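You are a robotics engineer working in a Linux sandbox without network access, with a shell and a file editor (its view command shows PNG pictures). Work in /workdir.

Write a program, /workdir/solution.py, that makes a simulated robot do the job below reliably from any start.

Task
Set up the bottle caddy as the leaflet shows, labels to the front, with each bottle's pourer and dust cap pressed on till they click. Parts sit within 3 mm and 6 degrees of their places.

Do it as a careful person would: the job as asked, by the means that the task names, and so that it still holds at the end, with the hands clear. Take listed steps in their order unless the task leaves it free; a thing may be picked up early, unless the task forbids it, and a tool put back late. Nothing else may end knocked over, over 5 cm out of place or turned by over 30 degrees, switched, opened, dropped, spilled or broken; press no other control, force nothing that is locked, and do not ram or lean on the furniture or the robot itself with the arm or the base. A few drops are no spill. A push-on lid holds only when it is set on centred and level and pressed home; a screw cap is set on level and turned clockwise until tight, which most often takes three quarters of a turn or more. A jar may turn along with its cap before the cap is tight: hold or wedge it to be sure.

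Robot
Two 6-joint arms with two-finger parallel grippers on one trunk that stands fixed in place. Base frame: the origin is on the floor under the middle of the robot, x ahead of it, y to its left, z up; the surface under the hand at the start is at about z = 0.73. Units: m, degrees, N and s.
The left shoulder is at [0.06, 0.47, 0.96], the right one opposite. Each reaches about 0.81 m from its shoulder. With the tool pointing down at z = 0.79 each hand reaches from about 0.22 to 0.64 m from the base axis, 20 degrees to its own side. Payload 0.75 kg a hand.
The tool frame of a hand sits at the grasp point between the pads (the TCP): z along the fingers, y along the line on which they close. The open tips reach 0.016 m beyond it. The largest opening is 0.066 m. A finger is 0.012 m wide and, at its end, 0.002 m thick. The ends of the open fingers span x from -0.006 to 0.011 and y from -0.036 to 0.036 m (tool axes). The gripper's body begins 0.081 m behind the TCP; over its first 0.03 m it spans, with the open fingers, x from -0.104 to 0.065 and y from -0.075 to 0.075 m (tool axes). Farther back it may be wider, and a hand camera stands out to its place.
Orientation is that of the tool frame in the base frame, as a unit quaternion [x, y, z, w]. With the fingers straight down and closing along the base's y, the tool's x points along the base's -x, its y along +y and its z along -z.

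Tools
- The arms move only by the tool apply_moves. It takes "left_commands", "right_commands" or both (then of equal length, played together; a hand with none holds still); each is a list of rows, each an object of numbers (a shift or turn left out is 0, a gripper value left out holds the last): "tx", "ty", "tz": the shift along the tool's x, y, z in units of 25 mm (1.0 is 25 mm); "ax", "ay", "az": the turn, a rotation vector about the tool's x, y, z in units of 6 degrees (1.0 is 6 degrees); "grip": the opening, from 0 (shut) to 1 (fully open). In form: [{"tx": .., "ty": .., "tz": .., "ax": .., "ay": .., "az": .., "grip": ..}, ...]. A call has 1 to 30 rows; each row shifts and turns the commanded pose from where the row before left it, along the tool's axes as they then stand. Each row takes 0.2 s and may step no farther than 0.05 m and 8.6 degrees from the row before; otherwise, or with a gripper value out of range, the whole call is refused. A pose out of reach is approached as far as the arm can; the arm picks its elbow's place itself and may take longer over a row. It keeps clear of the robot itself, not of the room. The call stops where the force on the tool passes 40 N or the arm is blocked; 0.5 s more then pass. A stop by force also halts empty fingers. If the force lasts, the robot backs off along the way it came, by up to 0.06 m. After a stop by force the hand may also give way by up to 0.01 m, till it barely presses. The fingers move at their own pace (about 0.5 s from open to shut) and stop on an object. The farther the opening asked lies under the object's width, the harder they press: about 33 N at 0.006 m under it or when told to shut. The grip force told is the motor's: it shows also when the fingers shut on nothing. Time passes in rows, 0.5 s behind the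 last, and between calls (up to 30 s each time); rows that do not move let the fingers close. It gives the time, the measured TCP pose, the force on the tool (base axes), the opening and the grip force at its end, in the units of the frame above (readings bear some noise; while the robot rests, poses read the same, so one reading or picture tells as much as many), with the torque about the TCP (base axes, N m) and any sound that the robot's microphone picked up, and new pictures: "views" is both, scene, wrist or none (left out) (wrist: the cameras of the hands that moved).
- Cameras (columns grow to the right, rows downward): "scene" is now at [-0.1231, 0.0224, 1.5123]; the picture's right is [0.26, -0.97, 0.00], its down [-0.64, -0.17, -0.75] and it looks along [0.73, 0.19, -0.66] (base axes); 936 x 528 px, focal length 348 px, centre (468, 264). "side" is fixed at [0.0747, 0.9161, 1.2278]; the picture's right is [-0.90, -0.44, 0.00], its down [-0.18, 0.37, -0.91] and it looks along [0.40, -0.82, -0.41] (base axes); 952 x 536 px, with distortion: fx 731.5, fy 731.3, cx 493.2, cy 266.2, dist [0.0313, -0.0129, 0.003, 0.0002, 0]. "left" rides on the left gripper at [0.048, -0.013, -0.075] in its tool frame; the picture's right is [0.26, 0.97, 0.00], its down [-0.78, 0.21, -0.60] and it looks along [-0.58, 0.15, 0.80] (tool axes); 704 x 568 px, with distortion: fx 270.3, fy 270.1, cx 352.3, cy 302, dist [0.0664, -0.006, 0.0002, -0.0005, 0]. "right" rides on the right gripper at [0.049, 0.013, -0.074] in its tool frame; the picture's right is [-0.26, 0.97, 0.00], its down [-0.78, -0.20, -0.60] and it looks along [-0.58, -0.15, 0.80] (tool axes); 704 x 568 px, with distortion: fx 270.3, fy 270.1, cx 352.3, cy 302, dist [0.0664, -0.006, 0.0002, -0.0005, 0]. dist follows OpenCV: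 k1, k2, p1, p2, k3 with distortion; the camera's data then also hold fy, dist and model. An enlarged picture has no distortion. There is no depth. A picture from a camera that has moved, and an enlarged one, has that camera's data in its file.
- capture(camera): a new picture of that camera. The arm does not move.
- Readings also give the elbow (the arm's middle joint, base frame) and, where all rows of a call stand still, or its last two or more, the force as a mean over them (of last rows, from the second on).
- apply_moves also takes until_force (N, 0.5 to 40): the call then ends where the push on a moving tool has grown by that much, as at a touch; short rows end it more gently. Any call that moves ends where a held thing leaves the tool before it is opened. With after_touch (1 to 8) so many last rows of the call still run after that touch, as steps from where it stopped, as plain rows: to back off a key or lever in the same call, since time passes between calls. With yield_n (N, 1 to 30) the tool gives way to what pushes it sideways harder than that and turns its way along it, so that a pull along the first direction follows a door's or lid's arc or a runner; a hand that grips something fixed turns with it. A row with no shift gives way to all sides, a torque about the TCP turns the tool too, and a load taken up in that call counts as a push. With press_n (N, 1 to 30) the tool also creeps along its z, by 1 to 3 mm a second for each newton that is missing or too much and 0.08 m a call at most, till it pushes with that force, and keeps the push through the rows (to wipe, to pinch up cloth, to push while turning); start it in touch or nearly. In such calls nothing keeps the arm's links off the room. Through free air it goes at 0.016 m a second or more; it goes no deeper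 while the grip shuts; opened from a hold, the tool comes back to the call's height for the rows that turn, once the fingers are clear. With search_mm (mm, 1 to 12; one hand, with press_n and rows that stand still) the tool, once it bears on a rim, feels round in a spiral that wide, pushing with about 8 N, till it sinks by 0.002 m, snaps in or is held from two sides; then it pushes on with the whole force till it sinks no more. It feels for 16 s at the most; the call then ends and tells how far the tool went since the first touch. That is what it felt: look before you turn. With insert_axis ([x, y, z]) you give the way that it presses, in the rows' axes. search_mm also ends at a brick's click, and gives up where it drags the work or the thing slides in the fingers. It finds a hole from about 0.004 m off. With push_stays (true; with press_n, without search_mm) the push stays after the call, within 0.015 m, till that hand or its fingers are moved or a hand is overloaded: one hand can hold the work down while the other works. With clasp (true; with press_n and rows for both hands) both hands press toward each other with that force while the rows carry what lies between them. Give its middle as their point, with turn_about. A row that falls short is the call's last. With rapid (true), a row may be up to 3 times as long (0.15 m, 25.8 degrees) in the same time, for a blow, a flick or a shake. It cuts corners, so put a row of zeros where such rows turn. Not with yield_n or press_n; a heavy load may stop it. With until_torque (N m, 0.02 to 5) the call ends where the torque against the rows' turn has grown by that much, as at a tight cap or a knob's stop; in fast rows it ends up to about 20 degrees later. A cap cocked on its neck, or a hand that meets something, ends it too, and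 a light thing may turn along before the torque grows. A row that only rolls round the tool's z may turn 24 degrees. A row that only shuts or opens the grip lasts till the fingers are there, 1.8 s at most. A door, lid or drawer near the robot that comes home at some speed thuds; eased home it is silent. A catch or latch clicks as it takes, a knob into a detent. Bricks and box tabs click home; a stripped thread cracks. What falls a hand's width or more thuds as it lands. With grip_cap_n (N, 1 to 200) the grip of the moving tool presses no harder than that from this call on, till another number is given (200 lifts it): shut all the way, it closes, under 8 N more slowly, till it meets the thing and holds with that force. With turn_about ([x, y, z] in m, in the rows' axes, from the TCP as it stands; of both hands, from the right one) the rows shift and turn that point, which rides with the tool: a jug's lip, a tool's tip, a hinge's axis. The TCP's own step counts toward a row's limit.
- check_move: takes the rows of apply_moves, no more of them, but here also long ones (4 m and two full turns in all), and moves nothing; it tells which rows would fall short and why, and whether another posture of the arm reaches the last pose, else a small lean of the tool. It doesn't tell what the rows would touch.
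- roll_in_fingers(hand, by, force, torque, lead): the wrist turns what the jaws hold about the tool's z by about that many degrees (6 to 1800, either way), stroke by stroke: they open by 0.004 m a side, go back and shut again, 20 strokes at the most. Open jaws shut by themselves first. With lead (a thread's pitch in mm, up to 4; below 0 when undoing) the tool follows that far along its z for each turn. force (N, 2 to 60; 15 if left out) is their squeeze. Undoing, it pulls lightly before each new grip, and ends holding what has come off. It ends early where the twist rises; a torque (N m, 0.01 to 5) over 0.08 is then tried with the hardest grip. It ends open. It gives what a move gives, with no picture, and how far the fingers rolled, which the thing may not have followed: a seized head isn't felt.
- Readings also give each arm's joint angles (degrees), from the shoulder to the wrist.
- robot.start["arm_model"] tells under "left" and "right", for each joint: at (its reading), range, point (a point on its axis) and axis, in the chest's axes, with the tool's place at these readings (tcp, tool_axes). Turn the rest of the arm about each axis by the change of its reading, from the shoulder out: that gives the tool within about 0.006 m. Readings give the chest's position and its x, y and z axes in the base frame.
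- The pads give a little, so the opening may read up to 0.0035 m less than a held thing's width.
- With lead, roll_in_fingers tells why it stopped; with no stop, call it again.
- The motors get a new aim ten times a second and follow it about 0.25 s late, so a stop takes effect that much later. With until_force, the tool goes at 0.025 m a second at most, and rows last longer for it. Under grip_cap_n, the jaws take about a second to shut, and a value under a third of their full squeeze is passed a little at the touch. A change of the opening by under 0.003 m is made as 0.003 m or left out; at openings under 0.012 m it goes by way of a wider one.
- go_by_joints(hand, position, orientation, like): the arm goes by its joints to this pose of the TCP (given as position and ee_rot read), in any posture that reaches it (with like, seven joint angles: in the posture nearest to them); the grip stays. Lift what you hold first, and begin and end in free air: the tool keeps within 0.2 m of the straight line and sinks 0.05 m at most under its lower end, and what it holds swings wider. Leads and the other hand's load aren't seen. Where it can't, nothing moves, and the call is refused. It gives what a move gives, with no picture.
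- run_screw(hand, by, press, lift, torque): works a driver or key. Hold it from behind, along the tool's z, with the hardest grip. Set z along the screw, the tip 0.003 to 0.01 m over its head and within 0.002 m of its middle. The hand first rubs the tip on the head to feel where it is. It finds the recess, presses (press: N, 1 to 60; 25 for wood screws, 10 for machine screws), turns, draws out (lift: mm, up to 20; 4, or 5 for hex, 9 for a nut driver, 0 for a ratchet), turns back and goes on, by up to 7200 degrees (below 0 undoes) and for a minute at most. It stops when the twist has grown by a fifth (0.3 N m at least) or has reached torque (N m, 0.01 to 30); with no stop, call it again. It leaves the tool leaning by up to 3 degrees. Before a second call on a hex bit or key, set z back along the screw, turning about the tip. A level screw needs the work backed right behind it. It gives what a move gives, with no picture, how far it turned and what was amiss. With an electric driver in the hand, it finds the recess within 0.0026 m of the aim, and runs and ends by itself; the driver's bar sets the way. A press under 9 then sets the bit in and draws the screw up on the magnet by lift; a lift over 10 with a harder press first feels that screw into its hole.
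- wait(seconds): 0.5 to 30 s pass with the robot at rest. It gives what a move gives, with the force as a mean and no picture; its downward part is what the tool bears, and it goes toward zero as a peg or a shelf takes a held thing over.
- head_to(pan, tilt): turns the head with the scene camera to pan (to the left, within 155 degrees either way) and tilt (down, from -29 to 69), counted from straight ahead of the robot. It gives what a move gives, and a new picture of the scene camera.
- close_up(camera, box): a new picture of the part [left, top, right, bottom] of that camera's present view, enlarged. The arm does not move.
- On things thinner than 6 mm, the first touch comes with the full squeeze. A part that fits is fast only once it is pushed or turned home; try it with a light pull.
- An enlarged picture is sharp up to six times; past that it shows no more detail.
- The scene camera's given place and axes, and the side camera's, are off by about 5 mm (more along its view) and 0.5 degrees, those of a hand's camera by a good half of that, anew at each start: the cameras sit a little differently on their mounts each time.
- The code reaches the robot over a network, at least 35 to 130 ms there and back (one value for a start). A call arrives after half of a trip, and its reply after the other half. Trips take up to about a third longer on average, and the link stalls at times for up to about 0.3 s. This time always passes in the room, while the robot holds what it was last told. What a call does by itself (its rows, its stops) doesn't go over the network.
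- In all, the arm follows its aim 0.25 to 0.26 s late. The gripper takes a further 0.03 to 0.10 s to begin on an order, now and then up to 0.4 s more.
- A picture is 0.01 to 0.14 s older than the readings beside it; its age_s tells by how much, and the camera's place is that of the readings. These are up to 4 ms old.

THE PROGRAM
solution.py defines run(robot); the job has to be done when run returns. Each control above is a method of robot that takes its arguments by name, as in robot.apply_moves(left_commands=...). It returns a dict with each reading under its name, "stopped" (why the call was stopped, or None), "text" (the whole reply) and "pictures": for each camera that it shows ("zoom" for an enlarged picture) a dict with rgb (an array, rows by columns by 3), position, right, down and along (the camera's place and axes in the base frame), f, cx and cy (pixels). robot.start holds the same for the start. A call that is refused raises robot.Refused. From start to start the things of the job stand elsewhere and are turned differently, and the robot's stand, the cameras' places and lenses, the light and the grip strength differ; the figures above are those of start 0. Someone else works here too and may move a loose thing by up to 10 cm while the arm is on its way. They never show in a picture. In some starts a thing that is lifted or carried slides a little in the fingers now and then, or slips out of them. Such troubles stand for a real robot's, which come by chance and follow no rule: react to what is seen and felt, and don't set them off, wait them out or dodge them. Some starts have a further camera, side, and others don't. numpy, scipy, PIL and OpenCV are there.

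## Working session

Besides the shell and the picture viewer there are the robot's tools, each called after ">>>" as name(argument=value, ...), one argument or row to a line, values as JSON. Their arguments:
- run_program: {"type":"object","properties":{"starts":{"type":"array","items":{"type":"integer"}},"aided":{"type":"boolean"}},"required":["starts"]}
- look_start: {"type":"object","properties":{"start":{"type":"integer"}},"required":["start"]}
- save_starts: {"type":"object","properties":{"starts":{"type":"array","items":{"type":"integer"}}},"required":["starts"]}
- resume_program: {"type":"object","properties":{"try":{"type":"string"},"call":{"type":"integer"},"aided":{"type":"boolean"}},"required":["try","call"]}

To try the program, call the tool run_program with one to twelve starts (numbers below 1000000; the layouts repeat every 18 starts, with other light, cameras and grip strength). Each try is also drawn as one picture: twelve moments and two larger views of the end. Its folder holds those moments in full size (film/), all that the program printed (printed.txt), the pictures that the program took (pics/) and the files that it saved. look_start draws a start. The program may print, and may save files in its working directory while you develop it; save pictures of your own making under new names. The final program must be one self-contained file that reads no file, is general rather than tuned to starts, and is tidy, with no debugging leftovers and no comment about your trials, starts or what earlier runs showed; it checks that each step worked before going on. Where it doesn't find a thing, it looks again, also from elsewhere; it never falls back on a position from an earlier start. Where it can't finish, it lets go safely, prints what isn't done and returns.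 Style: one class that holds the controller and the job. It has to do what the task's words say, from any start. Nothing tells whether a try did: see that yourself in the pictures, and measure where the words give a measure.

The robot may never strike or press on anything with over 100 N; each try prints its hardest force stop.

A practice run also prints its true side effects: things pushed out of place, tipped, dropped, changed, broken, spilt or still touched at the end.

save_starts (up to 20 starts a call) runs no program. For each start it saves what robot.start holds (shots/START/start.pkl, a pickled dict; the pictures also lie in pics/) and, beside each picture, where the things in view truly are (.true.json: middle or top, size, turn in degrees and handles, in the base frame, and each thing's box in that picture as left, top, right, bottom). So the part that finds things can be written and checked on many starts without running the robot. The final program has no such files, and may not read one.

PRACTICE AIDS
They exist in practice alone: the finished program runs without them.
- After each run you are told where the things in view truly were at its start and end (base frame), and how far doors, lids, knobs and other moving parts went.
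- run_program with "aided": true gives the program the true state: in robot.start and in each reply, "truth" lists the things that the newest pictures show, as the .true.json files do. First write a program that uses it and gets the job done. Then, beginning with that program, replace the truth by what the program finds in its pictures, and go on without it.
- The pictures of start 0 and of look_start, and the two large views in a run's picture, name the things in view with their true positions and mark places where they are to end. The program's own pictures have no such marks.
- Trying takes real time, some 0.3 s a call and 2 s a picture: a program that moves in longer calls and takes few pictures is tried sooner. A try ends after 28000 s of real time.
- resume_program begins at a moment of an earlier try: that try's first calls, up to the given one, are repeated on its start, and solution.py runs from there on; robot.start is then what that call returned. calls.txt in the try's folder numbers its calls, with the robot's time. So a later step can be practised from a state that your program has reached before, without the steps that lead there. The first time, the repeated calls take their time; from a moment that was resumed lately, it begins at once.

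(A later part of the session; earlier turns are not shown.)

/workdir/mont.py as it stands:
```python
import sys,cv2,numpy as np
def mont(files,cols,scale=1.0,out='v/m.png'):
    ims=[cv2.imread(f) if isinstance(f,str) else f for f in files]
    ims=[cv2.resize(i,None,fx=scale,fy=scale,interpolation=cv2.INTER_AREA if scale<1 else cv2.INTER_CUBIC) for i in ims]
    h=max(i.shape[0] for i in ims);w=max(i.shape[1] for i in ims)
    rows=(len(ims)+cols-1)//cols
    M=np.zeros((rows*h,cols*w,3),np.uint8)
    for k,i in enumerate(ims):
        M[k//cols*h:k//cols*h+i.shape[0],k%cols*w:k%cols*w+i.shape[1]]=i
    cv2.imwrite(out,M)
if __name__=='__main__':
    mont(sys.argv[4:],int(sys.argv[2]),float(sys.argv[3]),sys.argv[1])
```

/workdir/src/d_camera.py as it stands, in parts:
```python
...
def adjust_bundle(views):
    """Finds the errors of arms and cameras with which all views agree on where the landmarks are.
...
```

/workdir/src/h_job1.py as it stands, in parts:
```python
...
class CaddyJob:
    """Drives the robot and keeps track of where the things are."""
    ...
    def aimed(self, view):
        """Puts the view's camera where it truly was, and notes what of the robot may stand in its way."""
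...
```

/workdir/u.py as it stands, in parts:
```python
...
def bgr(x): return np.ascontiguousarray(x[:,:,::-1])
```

```bash
cd /workdir && cat src/g_plan.py src/h_job1.py exp/e5.py
```

```text
# ---------------------------------------------------------------- clearance, routes and grasps

TABLE = 0.73
FIXTURES = [solid(grid((0, 1200), (-1200, 1200), (600, 726))), solid(grid((-200, 178), (-620, 620), (700, 835)))]
AMPLE = 25 * MM


def clearance(hand, path, balls, obstacles):
    """For each set of joint angles, how far the forearm and the balls (tool axes) stay from the obstacles."""
    poses, points, _ = linkage(hand, np.asarray(path))
    elbow, wrist = points[:, 2], points[:, 3]
    arm = np.concatenate([np.linspace(elbow, wrist, 8, axis=1), carry(poses, [-0.155 * EZ])], axis=1)
    centres = np.concatenate([carry(poses, balls[:, :3]), arm], axis=1)
    radii = np.r_[balls[:, 3], np.full(9, 48 * MM)]
    result = np.full(len(poses), AMPLE)
    x, y, z = np.moveaxis(centres, 2, 0).copy()
    for obstacle in obstacles:
        low, high = obstacle.corners.min(0)[:, None] - AMPLE - radii, obstacle.corners.max(0)[:, None] + AMPLE + radii
        step, ball = np.nonzero((z < high[2]) & (x > low[0]) & (x < high[0]) & (y > low[1]) & (y < high[1]))
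        depth = obstacle.planes[:, :3] @ centres[step, ball].T + obstacle.planes[:, 3:]
        np.minimum.at(result, step, depth.max(0) - radii[ball])
    return result


def raised(hand, q, height, back):
    """The posture with the tool turned the same way, at least at this height, and nearer to the shoulder."""
    pose = tool_pose(hand, q)
    wrist = pose[:3, 3] - WRIST_TO_TCP * pose[:3, 2] - SHOULDER[hand]
    up, out = wrist[2] + max(0, height - pose[2, 3]), np.hypot(*wrist[:2])
    pull = out - np.clip(out - back, 0.22, np.sqrt(max(0.594 ** 2 - up ** 2, 0.05)))
    return np.clip(joints_for(hand, shifted(pose, np.r_[-pull * unit(wrist[:2]), up - wrist[2]])),
                   JOINT_LOW - 3 * DEG, JOINT_HIGH + 3 * DEG)


def levelled(hand, path, upward):
    """The path with the wrist bent so that the given direction (tool axes) keeps pointing up, and the lean left."""
    path = path.copy()
    for _ in range(8):
        poses, _, axes = linkage(hand, path)
        up = poses[:, :3, :3] @ upward
        slope = np.cross(axes[:, 3:], up[:, None])
        step = np.linalg.solve(slope @ slope.transpose(0, 2, 1) + 0.03 * np.eye(3), slope @ (EZ - up)[..., None])
        path[1:-1, 3:] += np.clip(step[1:-1, :, 0], -0.3, 0.3)
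        path[1:-1] = np.clip(path[1:-1], JOINT_LOW - 6 * DEG, JOINT_HIGH + 4 * DEG)
    return path, np.arccos(min(up[:, 2].min(), 1))


def find_route(hand, start, goal, balls, obstacles, upward=None):
    """The lowest path of joint angles that keeps well clear, else the one that keeps clearest; None if none does."""
    ends = np.array([start, goal])
    at_ends, places = clearance(hand, ends, balls, obstacles), tool_pose(hand, ends)[:, :2, 3]
    best, least_lack = None, 12 * MM
    for back, height in itertools.product((0, 0.06, 0.14, -0.08), (0, 0.82, 0.86, 0.9, 0.94, 0.98, 1.02, 1.06, 1.11)):
        corners = [start, *(raised(hand, q, height, pull) for q, pull in ((start, 0), (start, back), (goal, back), (goal, 0))), goal]
        path = np.vstack([np.linspace(a, b, 2 + int(abs((b - a) * (4, 4, 3, 1, 1.5, 1)).max() / (4 * DEG)))
                          for a, b in itertools.pairwise(corners)])
        if upward is not None:
            path, lean = levelled(hand, path, upward)
            if lean > 22 * DEG:
                continue
        away = np.linalg.norm(tool_pose(hand, path)[:, None, :2, 3] - places, axis=2)
        wanted = np.minimum((at_ends - 1 * MM + 0.2 * away).min(1), 18 * MM)
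        room = clearance(hand, path, balls, obstacles)
        lack = (wanted - room).max()
        if lack < least_lack and room.min() > min(0, at_ends.min() - 1 * MM):
            best, least_lack = path, lack
        if least_lack <= 0:
            break
    return best


def paced(hand, path, stride):
    """The path cut into steps of at most this length, which begin and end gently."""
    poses = tool_pose(hand, path)
    effort = np.maximum(np.linalg.norm(np.diff(poses[:, :3, 3], axis=0), axis=1), 0.22 * abs(np.diff(path, axis=0)).max(1))
    covered = np.r_[0, np.cumsum(effort + 1e-9)]
    count = int(covered[-1] / stride) + 4
    speed = np.minimum(np.minimum(np.arange(1, count + 1), np.arange(count, 0, -1)), 3)
    return np.transpose([np.interp(np.cumsum(speed) / speed.sum() * covered[-1], covered, angles) for angles in path.T])


# ---------------------------------------------------------------- the job

PARK = (-36, -29, 124, 0, 86, 0)
CALIBRATION_POSTURES = [(14, 28, 87, 68, 82, -20), (19, 5, 122, 80, 34, -3), (51, 48, 39, 28, 85, 66),
                        (51, 41, 72, -76, 55, 80), (64, 18, 102, -60, 31, 95), (64, 0, 117, -86, 29, 10),
                        (67, 54, 42, -66, 104, 10), (42, 39, 65, -46, 89, -7), (60, 54, 39, -57, 82, -116),
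                        (47, 40, 68, -61, 63, -140), (32, 17, 78, -2, 33, -116), (48, -12, 134, -44, 30, -53)]
SURVEY_ZONES = [grid((0.27, 0.72), sides, (0.73, 0.8)) for sides in ((0.08, 0.56), (-0.24, 0.3), (-0.48, 0.0))]
# A joint rests off its aim by a sag, and trails it by a friction; each is a constant plus a share of its torque.
SAG = np.array([[0, 0.2, -0.45, 0, 0.03, 0], [0, 0.165, 0.22, 0.75, 0.45, 0]]) * DEG
FRICTION = np.array([[0.14, 0.38, 0.05, 0.15, 0.2, 0.15], [0, 0.09, 0.08, 0.1, 0.05, 0]]) * DEG


class CaddyJob:
    """Drives the robot and keeps track of where the things are."""

    def __init__(self, robot):
        self.robot = robot
        self.reply = robot.start
        self.errors = {"left": np.zeros(15), "right": np.zeros(15), "scene": np.zeros(6)}
        self.cameras = {name: make_view(robot.start["pictures"][name], name, robot.start) for name in self.errors}
        self.arms = {hand: Record(command=read_pose(robot.start, hand), target=self.joints(hand), trend=np.zeros(6),
                                  trim=np.zeros(6), load=0.0, parked=False) for hand in SIDES}
        self.things = {}

    # ------------------------------------------------------------ moving

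    def joints(self, hand):
        return true_joints(hand, read_pose(self.reply, hand), self.errors[hand])

    def tool(self, hand):
        return tool_pose(hand, self.joints(hand))

    def gap(self, hand):
        return self.reply[f"{hand}_finger_gap"]

    def rows_to(self, hand, pose):
        arm = self.arms[hand]
        start, step = arm.command, difference(pose, arm.command)
        count = 1 + int(max(np.linalg.norm(step[:3]) / 0.048, np.linalg.norm(step[3:]) / (8.4 * DEG)))
        rows = []
        for share in np.arange(1, count + 1) / count:
            pose = nudged(start, share * step)
            row = difference(inverse(arm.command) @ pose, np.eye(4)) / np.repeat([25 * MM, 6 * DEG], 3)
            rows.append(dict(zip(("tx", "ty", "tz", "ax", "ay", "az"), map(float, row))))
            arm.command = pose
        return rows

    def follow(self, hand, path, push=0.0, rest=1):
        """Takes the joints along a path, aiming off so that they get there in spite of sag and friction.

        push (N, one value or one a step) is what the tool is to press down with. False if the robot stopped short."""
        arm, rows = self.arms[hand], []
        arm.parked = False
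        for q, force in zip(path, np.broadcast_to(push, len(path))):
            arm.trend, arm.target = np.clip(arm.trend + (q - arm.target) / (0.15 * DEG), -1, 1), q
            own, extra = weight_torques(hand, q, 0), weight_torques(hand, q, arm.load - force, links=0)
            sag = SAG[0] + SAG[1] * own + extra / STIFFNESS
            aim = q - sag + arm.trend * (FRICTION[0] + FRICTION[1] * abs(own + extra)) + arm.trim
            rows += self.rows_to(hand, reading_at(hand, aim, self.errors[hand]))
        rows += [{}] * rest
        for first in range(0, len(rows), 30):
            self.reply = self.robot.apply_moves(**{f"{hand}_commands": rows[first:first + 30]})
            if self.reply["stopped"]:
                arm.command, arm.target, arm.trim = read_pose(self.reply, hand), self.joints(hand), np.zeros(6)
                return False
        return True

    def grip(self, hand, gap, **options):
        row = {"grip": float(np.clip(gap / 0.066, 0, 1))}
        self.reply = self.robot.apply_moves(**{f"{hand}_commands": [row, row]}, **options)

    def swing(self, hand, q):
        """Lets the robot find its own way to a posture high over the table."""
        arm, pose = self.arms[hand], reading_at(hand, q, self.errors[hand])
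        like = np.insert(posture(hand, q / DEG) / DEG, 2, 0)
        self.reply = self.robot.go_by_joints(hand=hand, position=pose[:3, 3].tolist(), like=like.tolist(),
                                             orientation=Rotation.from_matrix(pose[:3, :3]).as_quat().tolist())
        arm.trend, arm.trim = np.sign(q - arm.target), np.zeros(6)
        arm.command, arm.target, arm.parked = pose, self.joints(hand), False

    # ------------------------------------------------------------ seeing

    def aimed(self, view):
        """Puts the view's camera where it truly was, and notes what of the robot may stand in its way."""
        view.pose, view.white = camera_pose(view, self.errors[view.camera]), self.cameras[view.camera].white
        view.screens = []
        for hand in SIDES:
            pose, points, _ = linkage(hand, true_joints(hand, view.readings[hand], self.errors[hand]))
            view.screens += placed(hand_solids(view.gaps[hand]), pose)
            if hand != view.camera:
                knots = [*points[1:4], pose[:3, 3] - 0.14 * pose[:3, 2]]
                view.screens += [solid(*(knot / MM + grid(*[(-32, 32)] * 3) for knot in pair))
                                 for pair in itertools.pairwise(knots)]
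        return view

    def look(self, camera, points=None):
        """A new picture, enlarged around the points if there are any."""
        if points is not None:
            lens = self.cameras[camera]
            lens.readings = {hand: read_pose(self.reply, hand) for hand in SIDES}
            lens.pose, size = camera_pose(lens, self.errors[camera]), np.array(lens.rgb.shape[1::-1])
            shares = np.clip(project(lens, points) / size, 0, 1)
            half = max(np.ptp(shares, axis=0).max() / 2, 1 / 12)
            if half < 0.42:
                middle = np.clip((shares.min(0) + shares.max(0)) / 2, half, 1 - half)
                box = np.r_[(middle - half) * size, (middle + half) * size].astype(int).tolist()
                picture = self.robot.close_up(camera=camera, box=box)["pictures"]["zoom"]
                return self.aimed(make_view(picture, camera, self.reply))
        return self.aimed(make_view(self.robot.capture(camera=camera)["pictures"][camera], camera, self.reply))

import pickle
LOOKOUTS=[(28,28,66,0,60,153),(38,45,33,0,78,150),(42,26,72,0,82,0),(5,21,80,0,54,-150),(3,30,62,0,70,90)]
UNKNOWN=[solid(grid((200,800),(-900,900),(730,865))),solid(grid((620,900),(-1200,1200),[730]),grid((740,900),(-1200,1200),[1000]))]
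def pack(v):
    d=dict(vars(v)); d['layers']={}; d['screens']=[]; d['rgb']=cv2.imencode('.png',v.rgb)[1]; return d
def run(robot):
    j=CaddyJob(robot); V=[]; log=[]
    for h in SIDES: j.swing(h,posture(h,PARK))
    j.reply=robot.head_to(pan=0,tilt=50); T={t['name']:t for t in j.reply['truth']}
    j.cameras['scene']=make_view(j.reply['pictures']['scene'],'scene',j.reply)
    V+=[j.look('scene',z) for z in SURVEY_ZONES]
    for h in SIDES:
        for p in CALIBRATION_POSTURES+LOOKOUTS+[PARK]:
            q=posture(h,p); path=find_route(h,j.arms[h].target,q,hand_balls(.066),FIXTURES+UNKNOWN)
            if not j.follow(h,paced(h,path,.035),rest=2): print('STOP',j.reply['stopped'])
            log.append((h,q,j.arms[h].trend,j.arms[h].command,j.joints(h)))
            if p!=PARK:
                r=robot.capture(camera=h); T.update({t['name']:t for t in r['truth']}); V.append(make_view(r['pictures'][h],h,j.reply))
    pickle.dump(dict(V=[pack(v) for v in V],T=T,log=log),open('data.pkl','wb'))
```

```bash
cd /workdir && cat u.py tr.py && cat >> S.py <<'EOF'
RUNS={int(p.split('start')[1])%18:p for p in sorted(glob.glob('/workdir/runs/00[89]_start*'))}
def load(l,cal=True):
    D=pickle.load(open(RUNS[l]+'/data.pkl','rb')); V=[Record(**d) for d in D['V']]
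    for v in V: v.rgb=cv2.imdecode(v.rgb,1)
    if cal:
        e,P,n=pickle.load(open(RUNS[l]+'/err.pkl','rb'))
        j=Record(errors=e,cameras={c:Record(white=np.full(3,170.)) for c in e})
        for v in V: CaddyJob.aimed(j,v)
        return V,D['T'],e,P,D['log']
    return V,D['T']
EOF
cat > exp/d1.py <<'EOF'
from S import *
import sys,time
for l in range(int(sys.argv[1]),18,2):
    V,T=load(l,False); t=time.time(); e,P,n=adjust_bundle(V); pickle.dump((e,P,n),open(RUNS[l]+'/err.pkl','wb'))
    print(l,len(P),n,round(time.time()-t,1))
EOF
export OMP_NUM_THREADS=1 PYTHONPATH=.; (python3 exp/d1.py 0 & python3 exp/d1.py 1; wait); python3 -c "
from S import *
V,T,e,P,log=load(3)
for k,t in T.items(): print(k,{a:b for a,b in t.items() if a not in('name','box','boxes')})
"
```

```text
import numpy as np,cv2,json,pickle
from mont import mont
np.set_printoptions(suppress=True,linewidth=200,precision=4)
def loadpic(base):
    p={k:(np.array(v) if isinstance(v,list) else v) for k,v in json.load(open(base+'.json')).items()}
    p['rgb']=cv2.imread(base+'.png')[:,:,::-1].copy(); return p
def bgr(x): return np.ascontiguousarray(x[:,:,::-1])
import json,glob,numpy as np
def truth(s):
    T={}
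    for f in glob.glob(f'shots/{s%18}/pics/*.true.json'):
        for t in json.load(open(f))['things']: T[t['name']]=t
    return TTraceback (most recent call last):
Traceback (most recent call last):
  File "/workdir/exp/d1.py", line 1, in <module>
    from S import *
  File "/workdir/S.py", line 2, in <module>
    from u import *
  File "/workdir/exp/d1.py", line 1, in <module>
    from S import *
  File "/workdir/u.py", line 1, in <module>
    import numpy as np,cv2,json,pickle
  File "/workdir/S.py", line 2, in <module>
    from u import *
  File "/workdir/u.py", line 1, in <module>
    import numpy as np,cv2,json,pickle
ModuleNotFoundError: No module named 'cv2'
ModuleNotFoundError: No module named 'cv2'
Traceback (most recent call last):
  File "<string>", line 2, in <module>
    from S import *
  File "/workdir/S.py", line 2, in <module>
    from u import *
  File "/workdir/u.py", line 1, in <module>
    import numpy as np,cv2,json,pickle
ModuleNotFoundError: No module named 'cv2'
```

```bash
cd /workdir && echo $PYTHONPATH; cat > py <<'EOF'
#!/bin/bash
OMP_NUM_THREADS=1 OPENBLAS_NUM_THREADS=1 PYTHONPATH=/workdir:$PYTHONPATH exec python3 "$@"
EOF
chmod +x py; (./py exp/d1.py 0 & ./py exp/d1.py 1; wait); ./py -c "
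from S import *
V,T,e,P,log=load(3)
for k,t in T.items(): print(k,{a:b for a,b in t.items() if a not in('name','box','boxes')})
"
```

```text
1 551 {'left': np.int64(14), 'right': np.int64(13), 'scene': np.int64(3)} 10.4
3 434 {'left': np.int64(14), 'right': np.int64(14), 'scene': np.int64(3)} 9.2
5 533 {'left': np.int64(16), 'right': np.int64(13), 'scene': np.int64(1)} 11.6
7 410 {'left': np.int64(13), 'right': np.int64(11), 'scene': np.int64(3)} 10.0
9 508 {'left': np.int64(13), 'right': np.int64(15), 'scene': np.int64(3)} 11.0
11 516 {'left': np.int64(15), 'right': np.int64(11), 'scene': np.int64(2)} 9.9
13 543 {'left': np.int64(15), 'right': np.int64(15), 'scene': np.int64(3)} 12.4
15 526 {'left': np.int64(15), 'right': np.int64(15), 'scene': np.int64(3)} 11.8
17 461 {'left': np.int64(15), 'right': np.int64(14), 'scene': np.int64(3)} 11.1
0 424 {'left': np.int64(15), 'right': np.int64(12), 'scene': np.int64(2)} 12.5
2 500 {'left': np.int64(16), 'right': np.int64(14), 'scene': np.int64(2)} 11.3
4 440 {'left': np.int64(15), 'right': np.int64(11), 'scene': np.int64(2)} 10.1
6 595 {'left': np.int64(14), 'right': np.int64(15), 'scene': np.int64(3)} 11.3
8 533 {'left': np.int64(13), 'right': np.int64(15), 'scene': np.int64(2)} 10.7
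10 492 {'left': np.int64(15), 'right': np.int64(14), 'scene': np.int64(3)} 10.3
12 605 {'left': np.int64(15), 'right': np.int64(15), 'scene': np.int64(3)} 11.2
14 495 {'left': np.int64(13), 'right': np.int64(16), 'scene': np.int64(2)} 8.6
16 552 {'left': np.int64(15), 'right': np.int64(13), 'scene': np.int64(3)} 11.4
bottle caddy {'centre': [0.513, 0.041, 0.748], 'size': [0.32, 0.09, 0.036], 'yaw': -94.0, 'tilt': 0, 'foot_top_z': [0.73, 0.766]}
square vermouth bottle {'centre': [0.51, 0.39, 0.794], 'size': [0.046, 0.046, 0.128], 'yaw': -129.0, 'tilt': 0, 'foot_top_z': [0.73, 0.858]}
square red bitter bottle {'centre': [0.49, 0.291, 0.794], 'size': [0.046, 0.046, 0.128], 'yaw': -96.0, 'tilt': 0, 'foot_top_z': [0.73, 0.858]}
square pimento dram bottle {'centre': [0.58, 0.307, 0.794], 'size': [0.046, 0.046, 0.128], 'yaw': -112.0, 'tilt': 0, 'foot_top_z': [0.73, 0.858]}
large thimble measure {'centre': [0.339, 0.146, 0.75], 'size': [0.035, 0.035, 0.04], 'yaw': 175.0, 'tilt': 0, 'foot_top_z': [0.73, 0.77]}
small thimble measure {'centre': [0.391, -0.05, 0.745], 'size': [0.029, 0.029, 0.031], 'yaw': -131.0, 'tilt': 0, 'foot_top_z': [0.73, 0.761]}
green pourer {'centre': [0.483, -0.166, 0.774], 'size': [0.029, 0.029, 0.072], 'yaw': -88.0, 'tilt': 0, 'foot_top_z': [0.738, 0.81]}
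green dust cap {'centre': [0.63, -0.219, 0.737], 'size': [0.015, 0.015, 0.024], 'yaw': -169.0, 'tilt': 90, 'foot_top_z': [0.73, 0.745]}
red pourer {'centre': [0.543, -0.164, 0.774], 'size': [0.029, 0.029, 0.072], 'yaw': -88.0, 'tilt': 0, 'foot_top_z': [0.738, 0.81]}
red dust cap {'centre': [0.354, -0.214, 0.742], 'size': [0.015, 0.015, 0.024], 'yaw': -107.0, 'tilt': 0, 'foot_top_z': [0.73, 0.754]}
yellow pourer {'centre': [0.423, -0.169, 0.774], 'size': [0.029, 0.029, 0.072], 'yaw': -88.0, 'tilt': 0, 'foot_top_z': [0.738, 0.81]}
yellow dust cap {'centre': [0.469, -0.251, 0.737], 'size': [0.015, 0.015, 0.024], 'yaw': 106.0, 'tilt': 90, 'foot_top_z': [0.73, 0.745]}
green mailer left inner wall {'centre': [0.255, -0.673, 0.731], 'handles': [[0.255, -0.654, 0.731]], 'moves': 'turns', 'axis': [1.0, 0.0, 0.0], 'pivot': [0.255, -0.7, 0.731], 'now': 0.0, 'shut_open': [90.0, 0.0]}
green mailer left wall top {'centre': [0.255, -0.703, 0.731], 'moves': 'turns', 'axis': [1.0, 0.0, 0.0], 'pivot': [0.255, -0.707, 0.731], 'now': 0.0, 'shut_open': [90.0, 0.0]}
cherry pick {'centre': [0.395, 0.589, 0.753], 'size': [0.104, 0.021, 0.019], 'yaw': -90.0, 'tilt': 0, 'foot_top_z': [0.743, 0.762]}
green mailer left outer wall {'centre': [0.255, -0.734, 0.731], 'moves': 'turns', 'axis': [1.0, 0.0, 0.0], 'pivot': [0.255, -0.762, 0.731], 'now': -0.0, 'shut_open': [90.0, 0.0]}
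green mailer left front ear {'centre': [0.17, -0.739, 0.731], 'handles': [[0.174, -0.718, 0.731]], 'moves': 'turns', 'axis': [1.0, 0.0, 0.0], 'pivot': [0.168, -0.765, 0.731], 'now': -0.0, 'shut_open': [90.0, 0.0]}
pourer holder {'centre': [0.483, -0.166, 0.742], 'size': [0.05, 0.18, 0.024], 'yaw': -88.0, 'tilt': 0, 'foot_top_z': [0.73, 0.754]}
leaflet {'centre': [0.739, 0.041, 0.863], 'size': [0.42, 0.193, 0.265], 'yaw': -83.0, 'tilt': 0, 'foot_top_z': [0.73, 0.995]}
black spill tray {'centre': [0.51, 0.525, 0.736], 'size': [0.1, 0.1, 0.012], 'yaw': -90.0, 'tilt': 0, 'foot_top_z': [0.73, 0.742]}
copper tin {'centre': [0.51, 0.638, 0.778], 'size': [0.054, 0.053, 0.096], 'yaw': -90.0, 'tilt': 0, 'foot_top_z': [0.73, 0.826]}
kumquat {'centre': [0.395, 0.52, 0.751], 'size': [0.026, 0.025, 0.026], 'yaw': -90.0, 'tilt': 0, 'foot_top_z': [0.738, 0.764]}
garnish rest {'centre': [0.395, 0.565, 0.743], 'size': [0.14, 0.04, 0.026], 'yaw': -90.0, 'tilt': 0, 'foot_top_z': [0.73, 0.756]}
```

```bash
cd /workdir && cat mont.py && ./py -c "
from S import *
V,T,e,P,log=load(3)
mont([bgr(v.rgb) for v in V[:3]],2,1,'v/a.png')
mont([bgr(v.rgb) for v in V[15:20]+V[32:37]],4,.68,'v/b.png')
"
```

```text
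import sys,cv2,numpy as np
def mont(files,cols,scale=1.0,out='v/m.png'):
    ims=[cv2.imread(f) if isinstance(f,str) else f for f in files]
    ims=[cv2.resize(i,None,fx=scale,fy=scale,interpolation=cv2.INTER_AREA if scale<1 else cv2.INTER_CUBIC) for i in ims]
    h=max(i.shape[0] for i in ims);w=max(i.shape[1] for i in ims)
    rows=(len(ims)+cols-1)//cols
    M=np.zeros((rows*h,cols*w,3),np.uint8)
    for k,i in enumerate(ims):
        M[k//cols*h:k//cols*h+i.shape[0],k%cols*w:k%cols*w+i.shape[1]]=i
    cv2.imwrite(out,M)
if __name__=='__main__':
    mont(sys.argv[4:],int(sys.argv[2]),float(sys.argv[3]),sys.argv[1])
```

View /workdir/v/a.png

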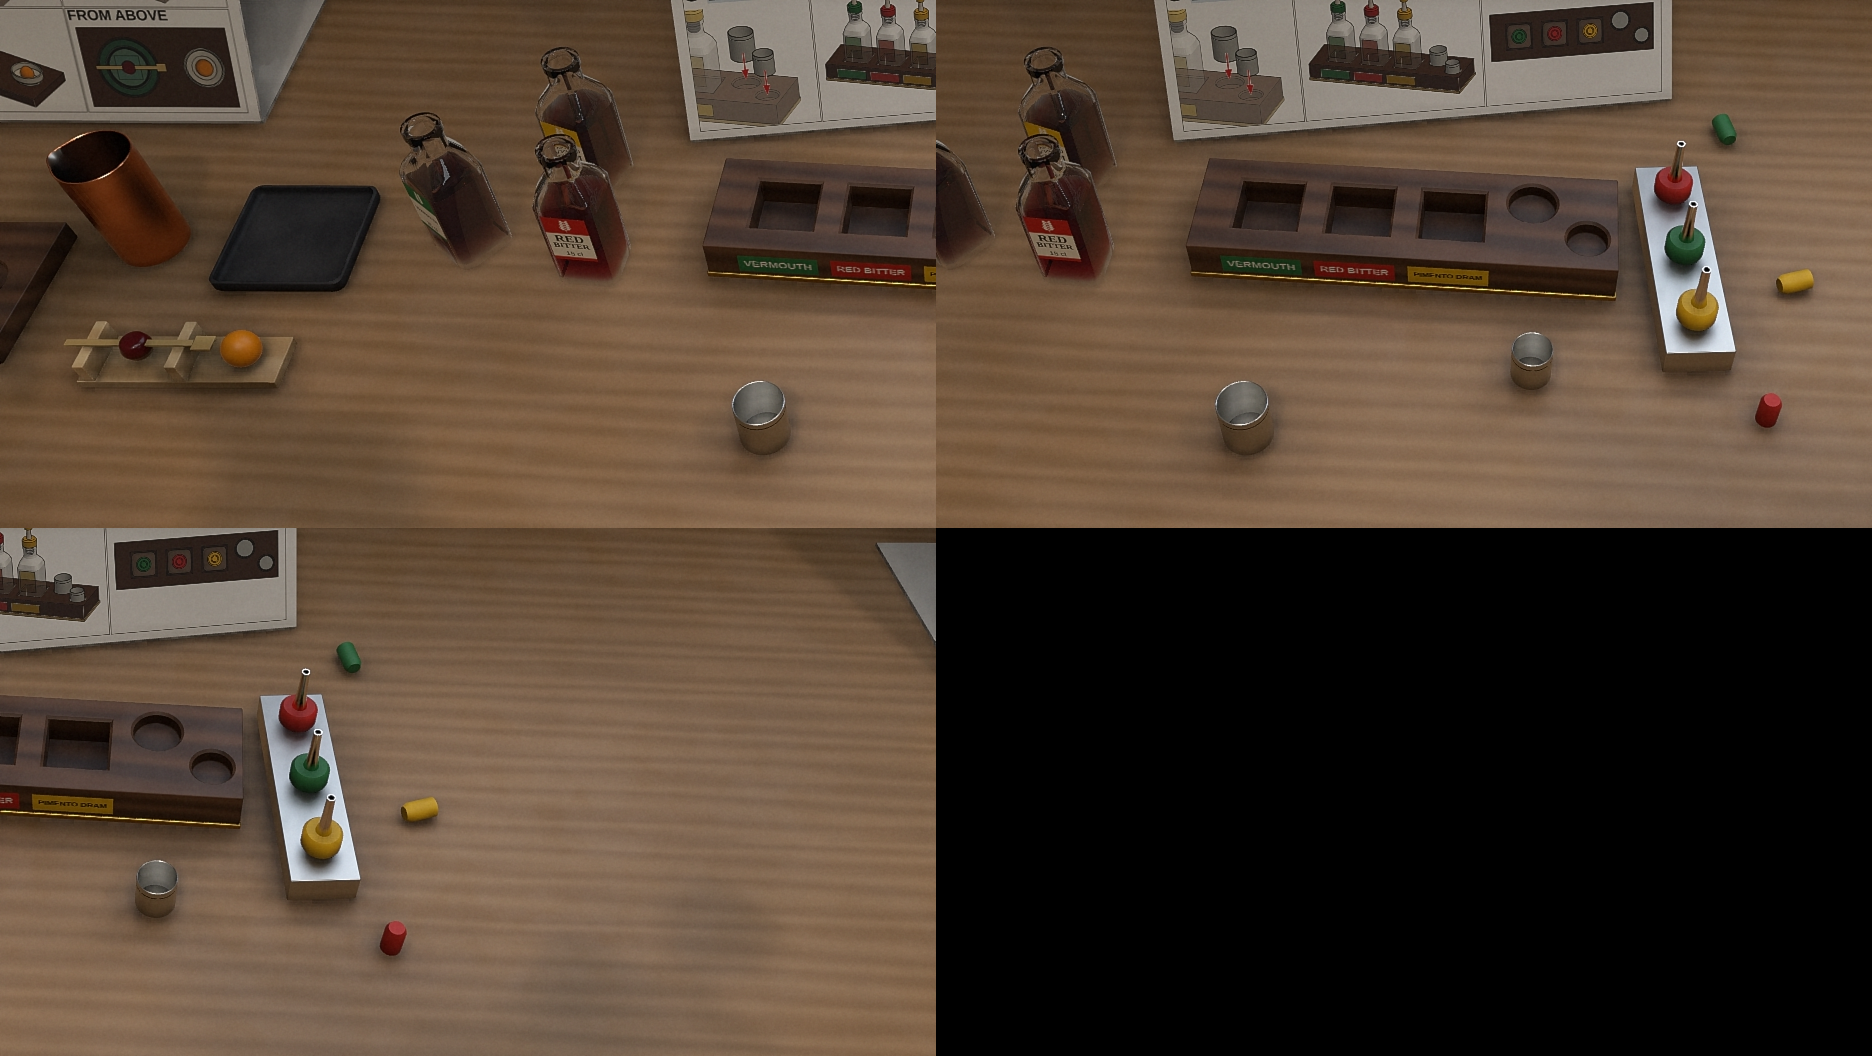

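View /workdir/v/b.png

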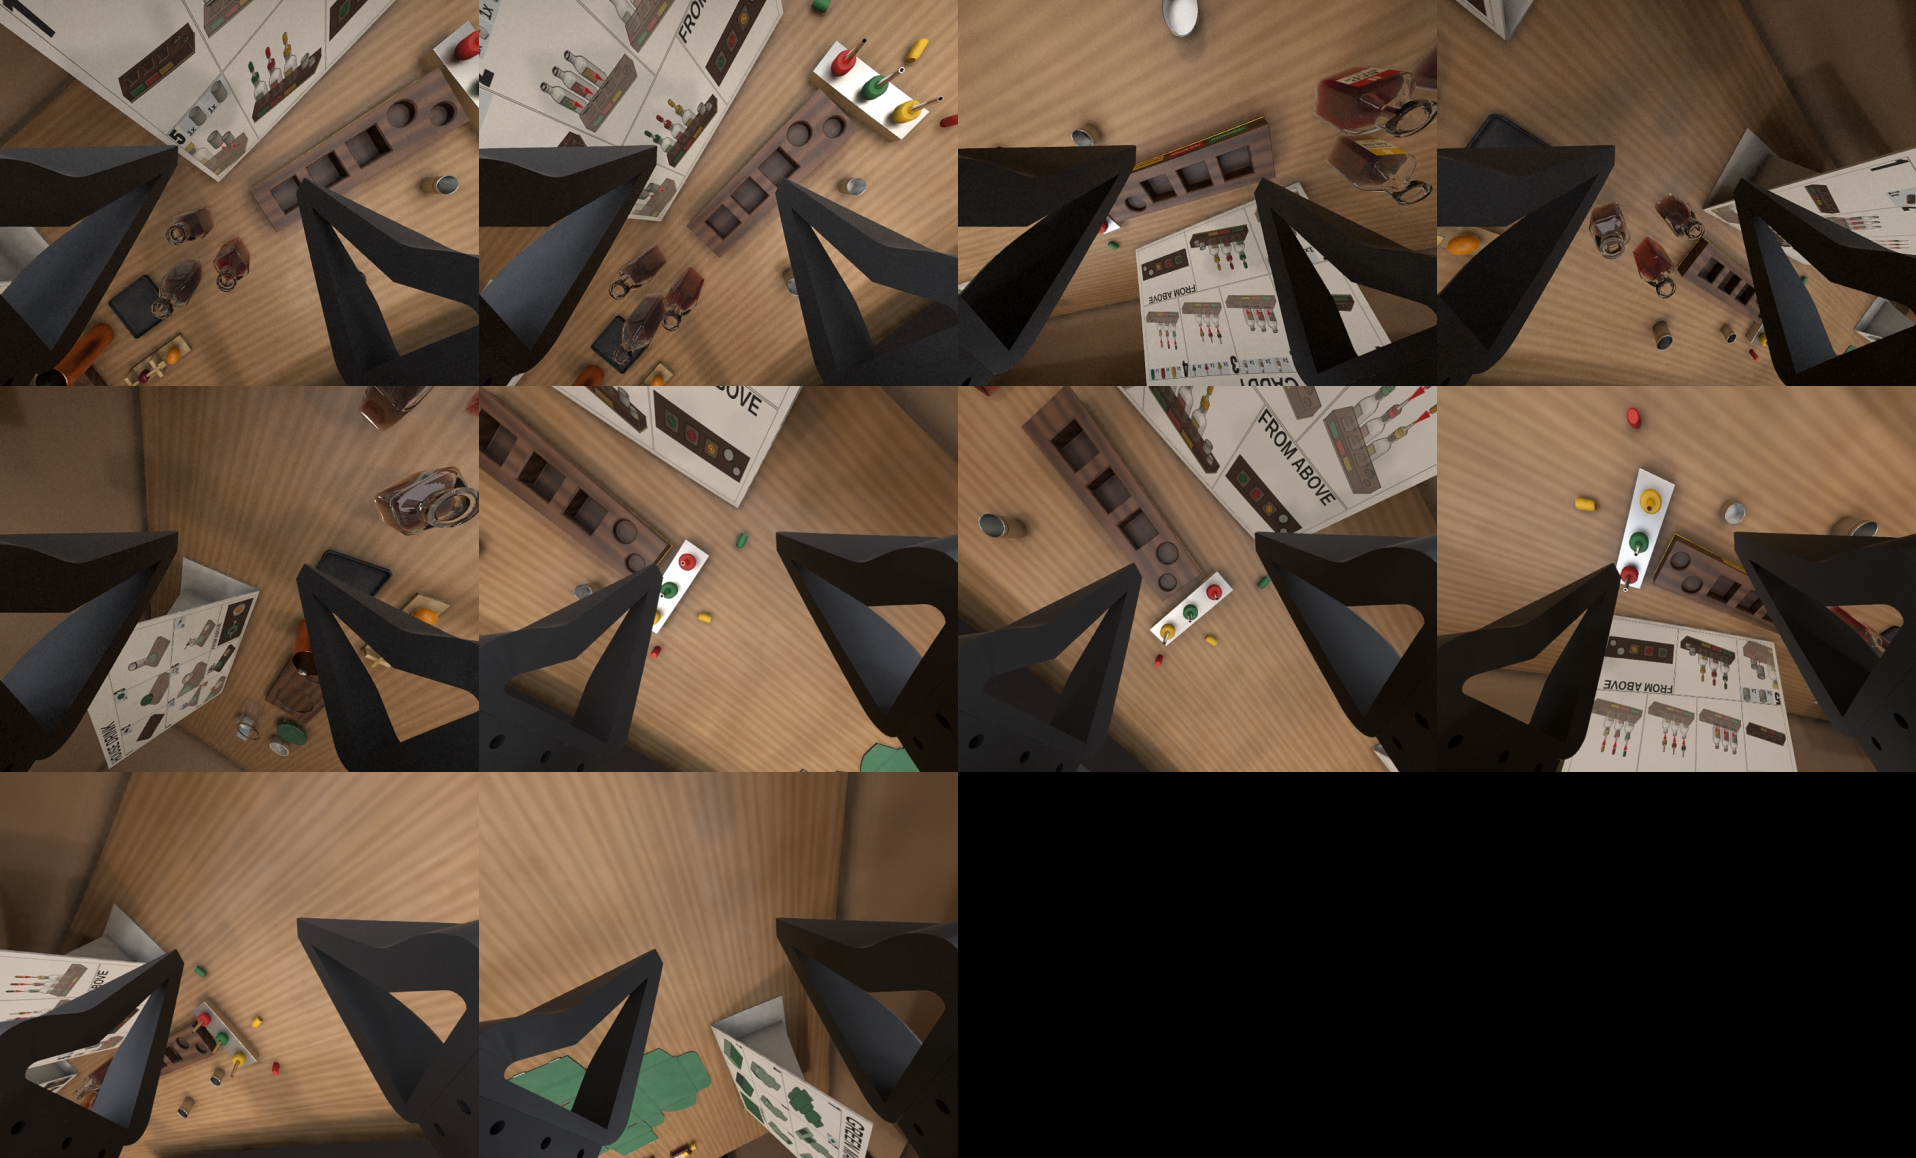

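```bash
cd /workdir && ./py -c "
from S import *
A=[];B=[]
for l in range(18):
    V,T,e,P,log=load(l); A.append(bgr(V[1].rgb)); 
    print(l,[np.median(V[i].rgb[:V[i].rgb.shape[0]//(1 if i<3 else 3)].reshape(-1,3),axis=0).astype(int).tolist() for i in(0,1,2,17,19,34,36)])
mont(A,4,.5,'v/a.png')
"
```

```text
0 [[92, 72, 54], [110, 88, 69], [116, 95, 78], [144, 110, 81], [95, 69, 49], [134, 107, 84], [132, 106, 86]]
1 [[108, 83, 63], [122, 96, 76], [136, 110, 91], [145, 109, 85], [105, 77, 58], [136, 110, 87], [116, 94, 75]]
2 [[111, 82, 56], [125, 94, 69], [136, 108, 86], [162, 125, 90], [107, 79, 54], [168, 132, 100], [131, 103, 81]]
3 [[101, 77, 55], [117, 90, 67], [123, 98, 77], [146, 114, 84], [96, 72, 52], [155, 121, 90], [137, 107, 83]]
4 [[103, 75, 52], [121, 91, 66], [126, 96, 72], [115, 89, 65], [81, 60, 43], [146, 116, 87], [132, 104, 81]]
5 [[120, 91, 65], [133, 103, 78], [142, 115, 91], [180, 145, 109], [143, 108, 78], [195, 156, 117], [158, 126, 98]]
6 [[122, 86, 61], [138, 99, 75], [149, 111, 87], [148, 120, 96], [112, 87, 66], [144, 114, 89], [124, 98, 79]]
7 [[111, 84, 60], [126, 98, 75], [135, 110, 89], [159, 126, 94], [100, 74, 52], [175, 146, 111], [139, 113, 90]]
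8 [[103, 78, 55], [119, 93, 69], [136, 112, 91], [137, 111, 84], [88, 67, 49], [168, 124, 90], [134, 99, 75]]
9 [[119, 91, 65], [132, 101, 76], [140, 113, 91], [150, 114, 84], [97, 70, 49], [151, 116, 86], [114, 87, 68]]
10 [[113, 87, 67], [133, 105, 86], [146, 120, 103], [157, 124, 95], [103, 78, 60], [160, 130, 103], [144, 118, 95]]
11 [[103, 78, 54], [118, 92, 68], [126, 101, 79], [137, 107, 78], [94, 71, 50], [175, 133, 98], [144, 111, 85]]
12 [[120, 92, 68], [140, 111, 87], [150, 124, 103], [193, 159, 125], [122, 92, 70], [161, 132, 103], [157, 131, 109]]
13 [[103, 79, 58], [115, 90, 70], [126, 103, 85], [164, 130, 102], [106, 80, 60], [161, 125, 94], [122, 92, 69]]
14 [[119, 88, 64], [139, 105, 82], [153, 122, 99], [171, 137, 106], [110, 85, 64], [158, 132, 107], [171, 146, 121]]
15 [[121, 88, 61], [138, 104, 77], [147, 115, 91], [175, 135, 98], [131, 96, 68], [169, 131, 96], [140, 109, 83]]
16 [[120, 90, 68], [137, 105, 83], [148, 119, 99], [173, 142, 113], [125, 97, 75], [202, 163, 126], [166, 134, 109]]
17 [[110, 84, 59], [125, 96, 72], [136, 110, 89], [148, 120, 92], [117, 90, 66], [152, 123, 93], [120, 96, 76]]
```

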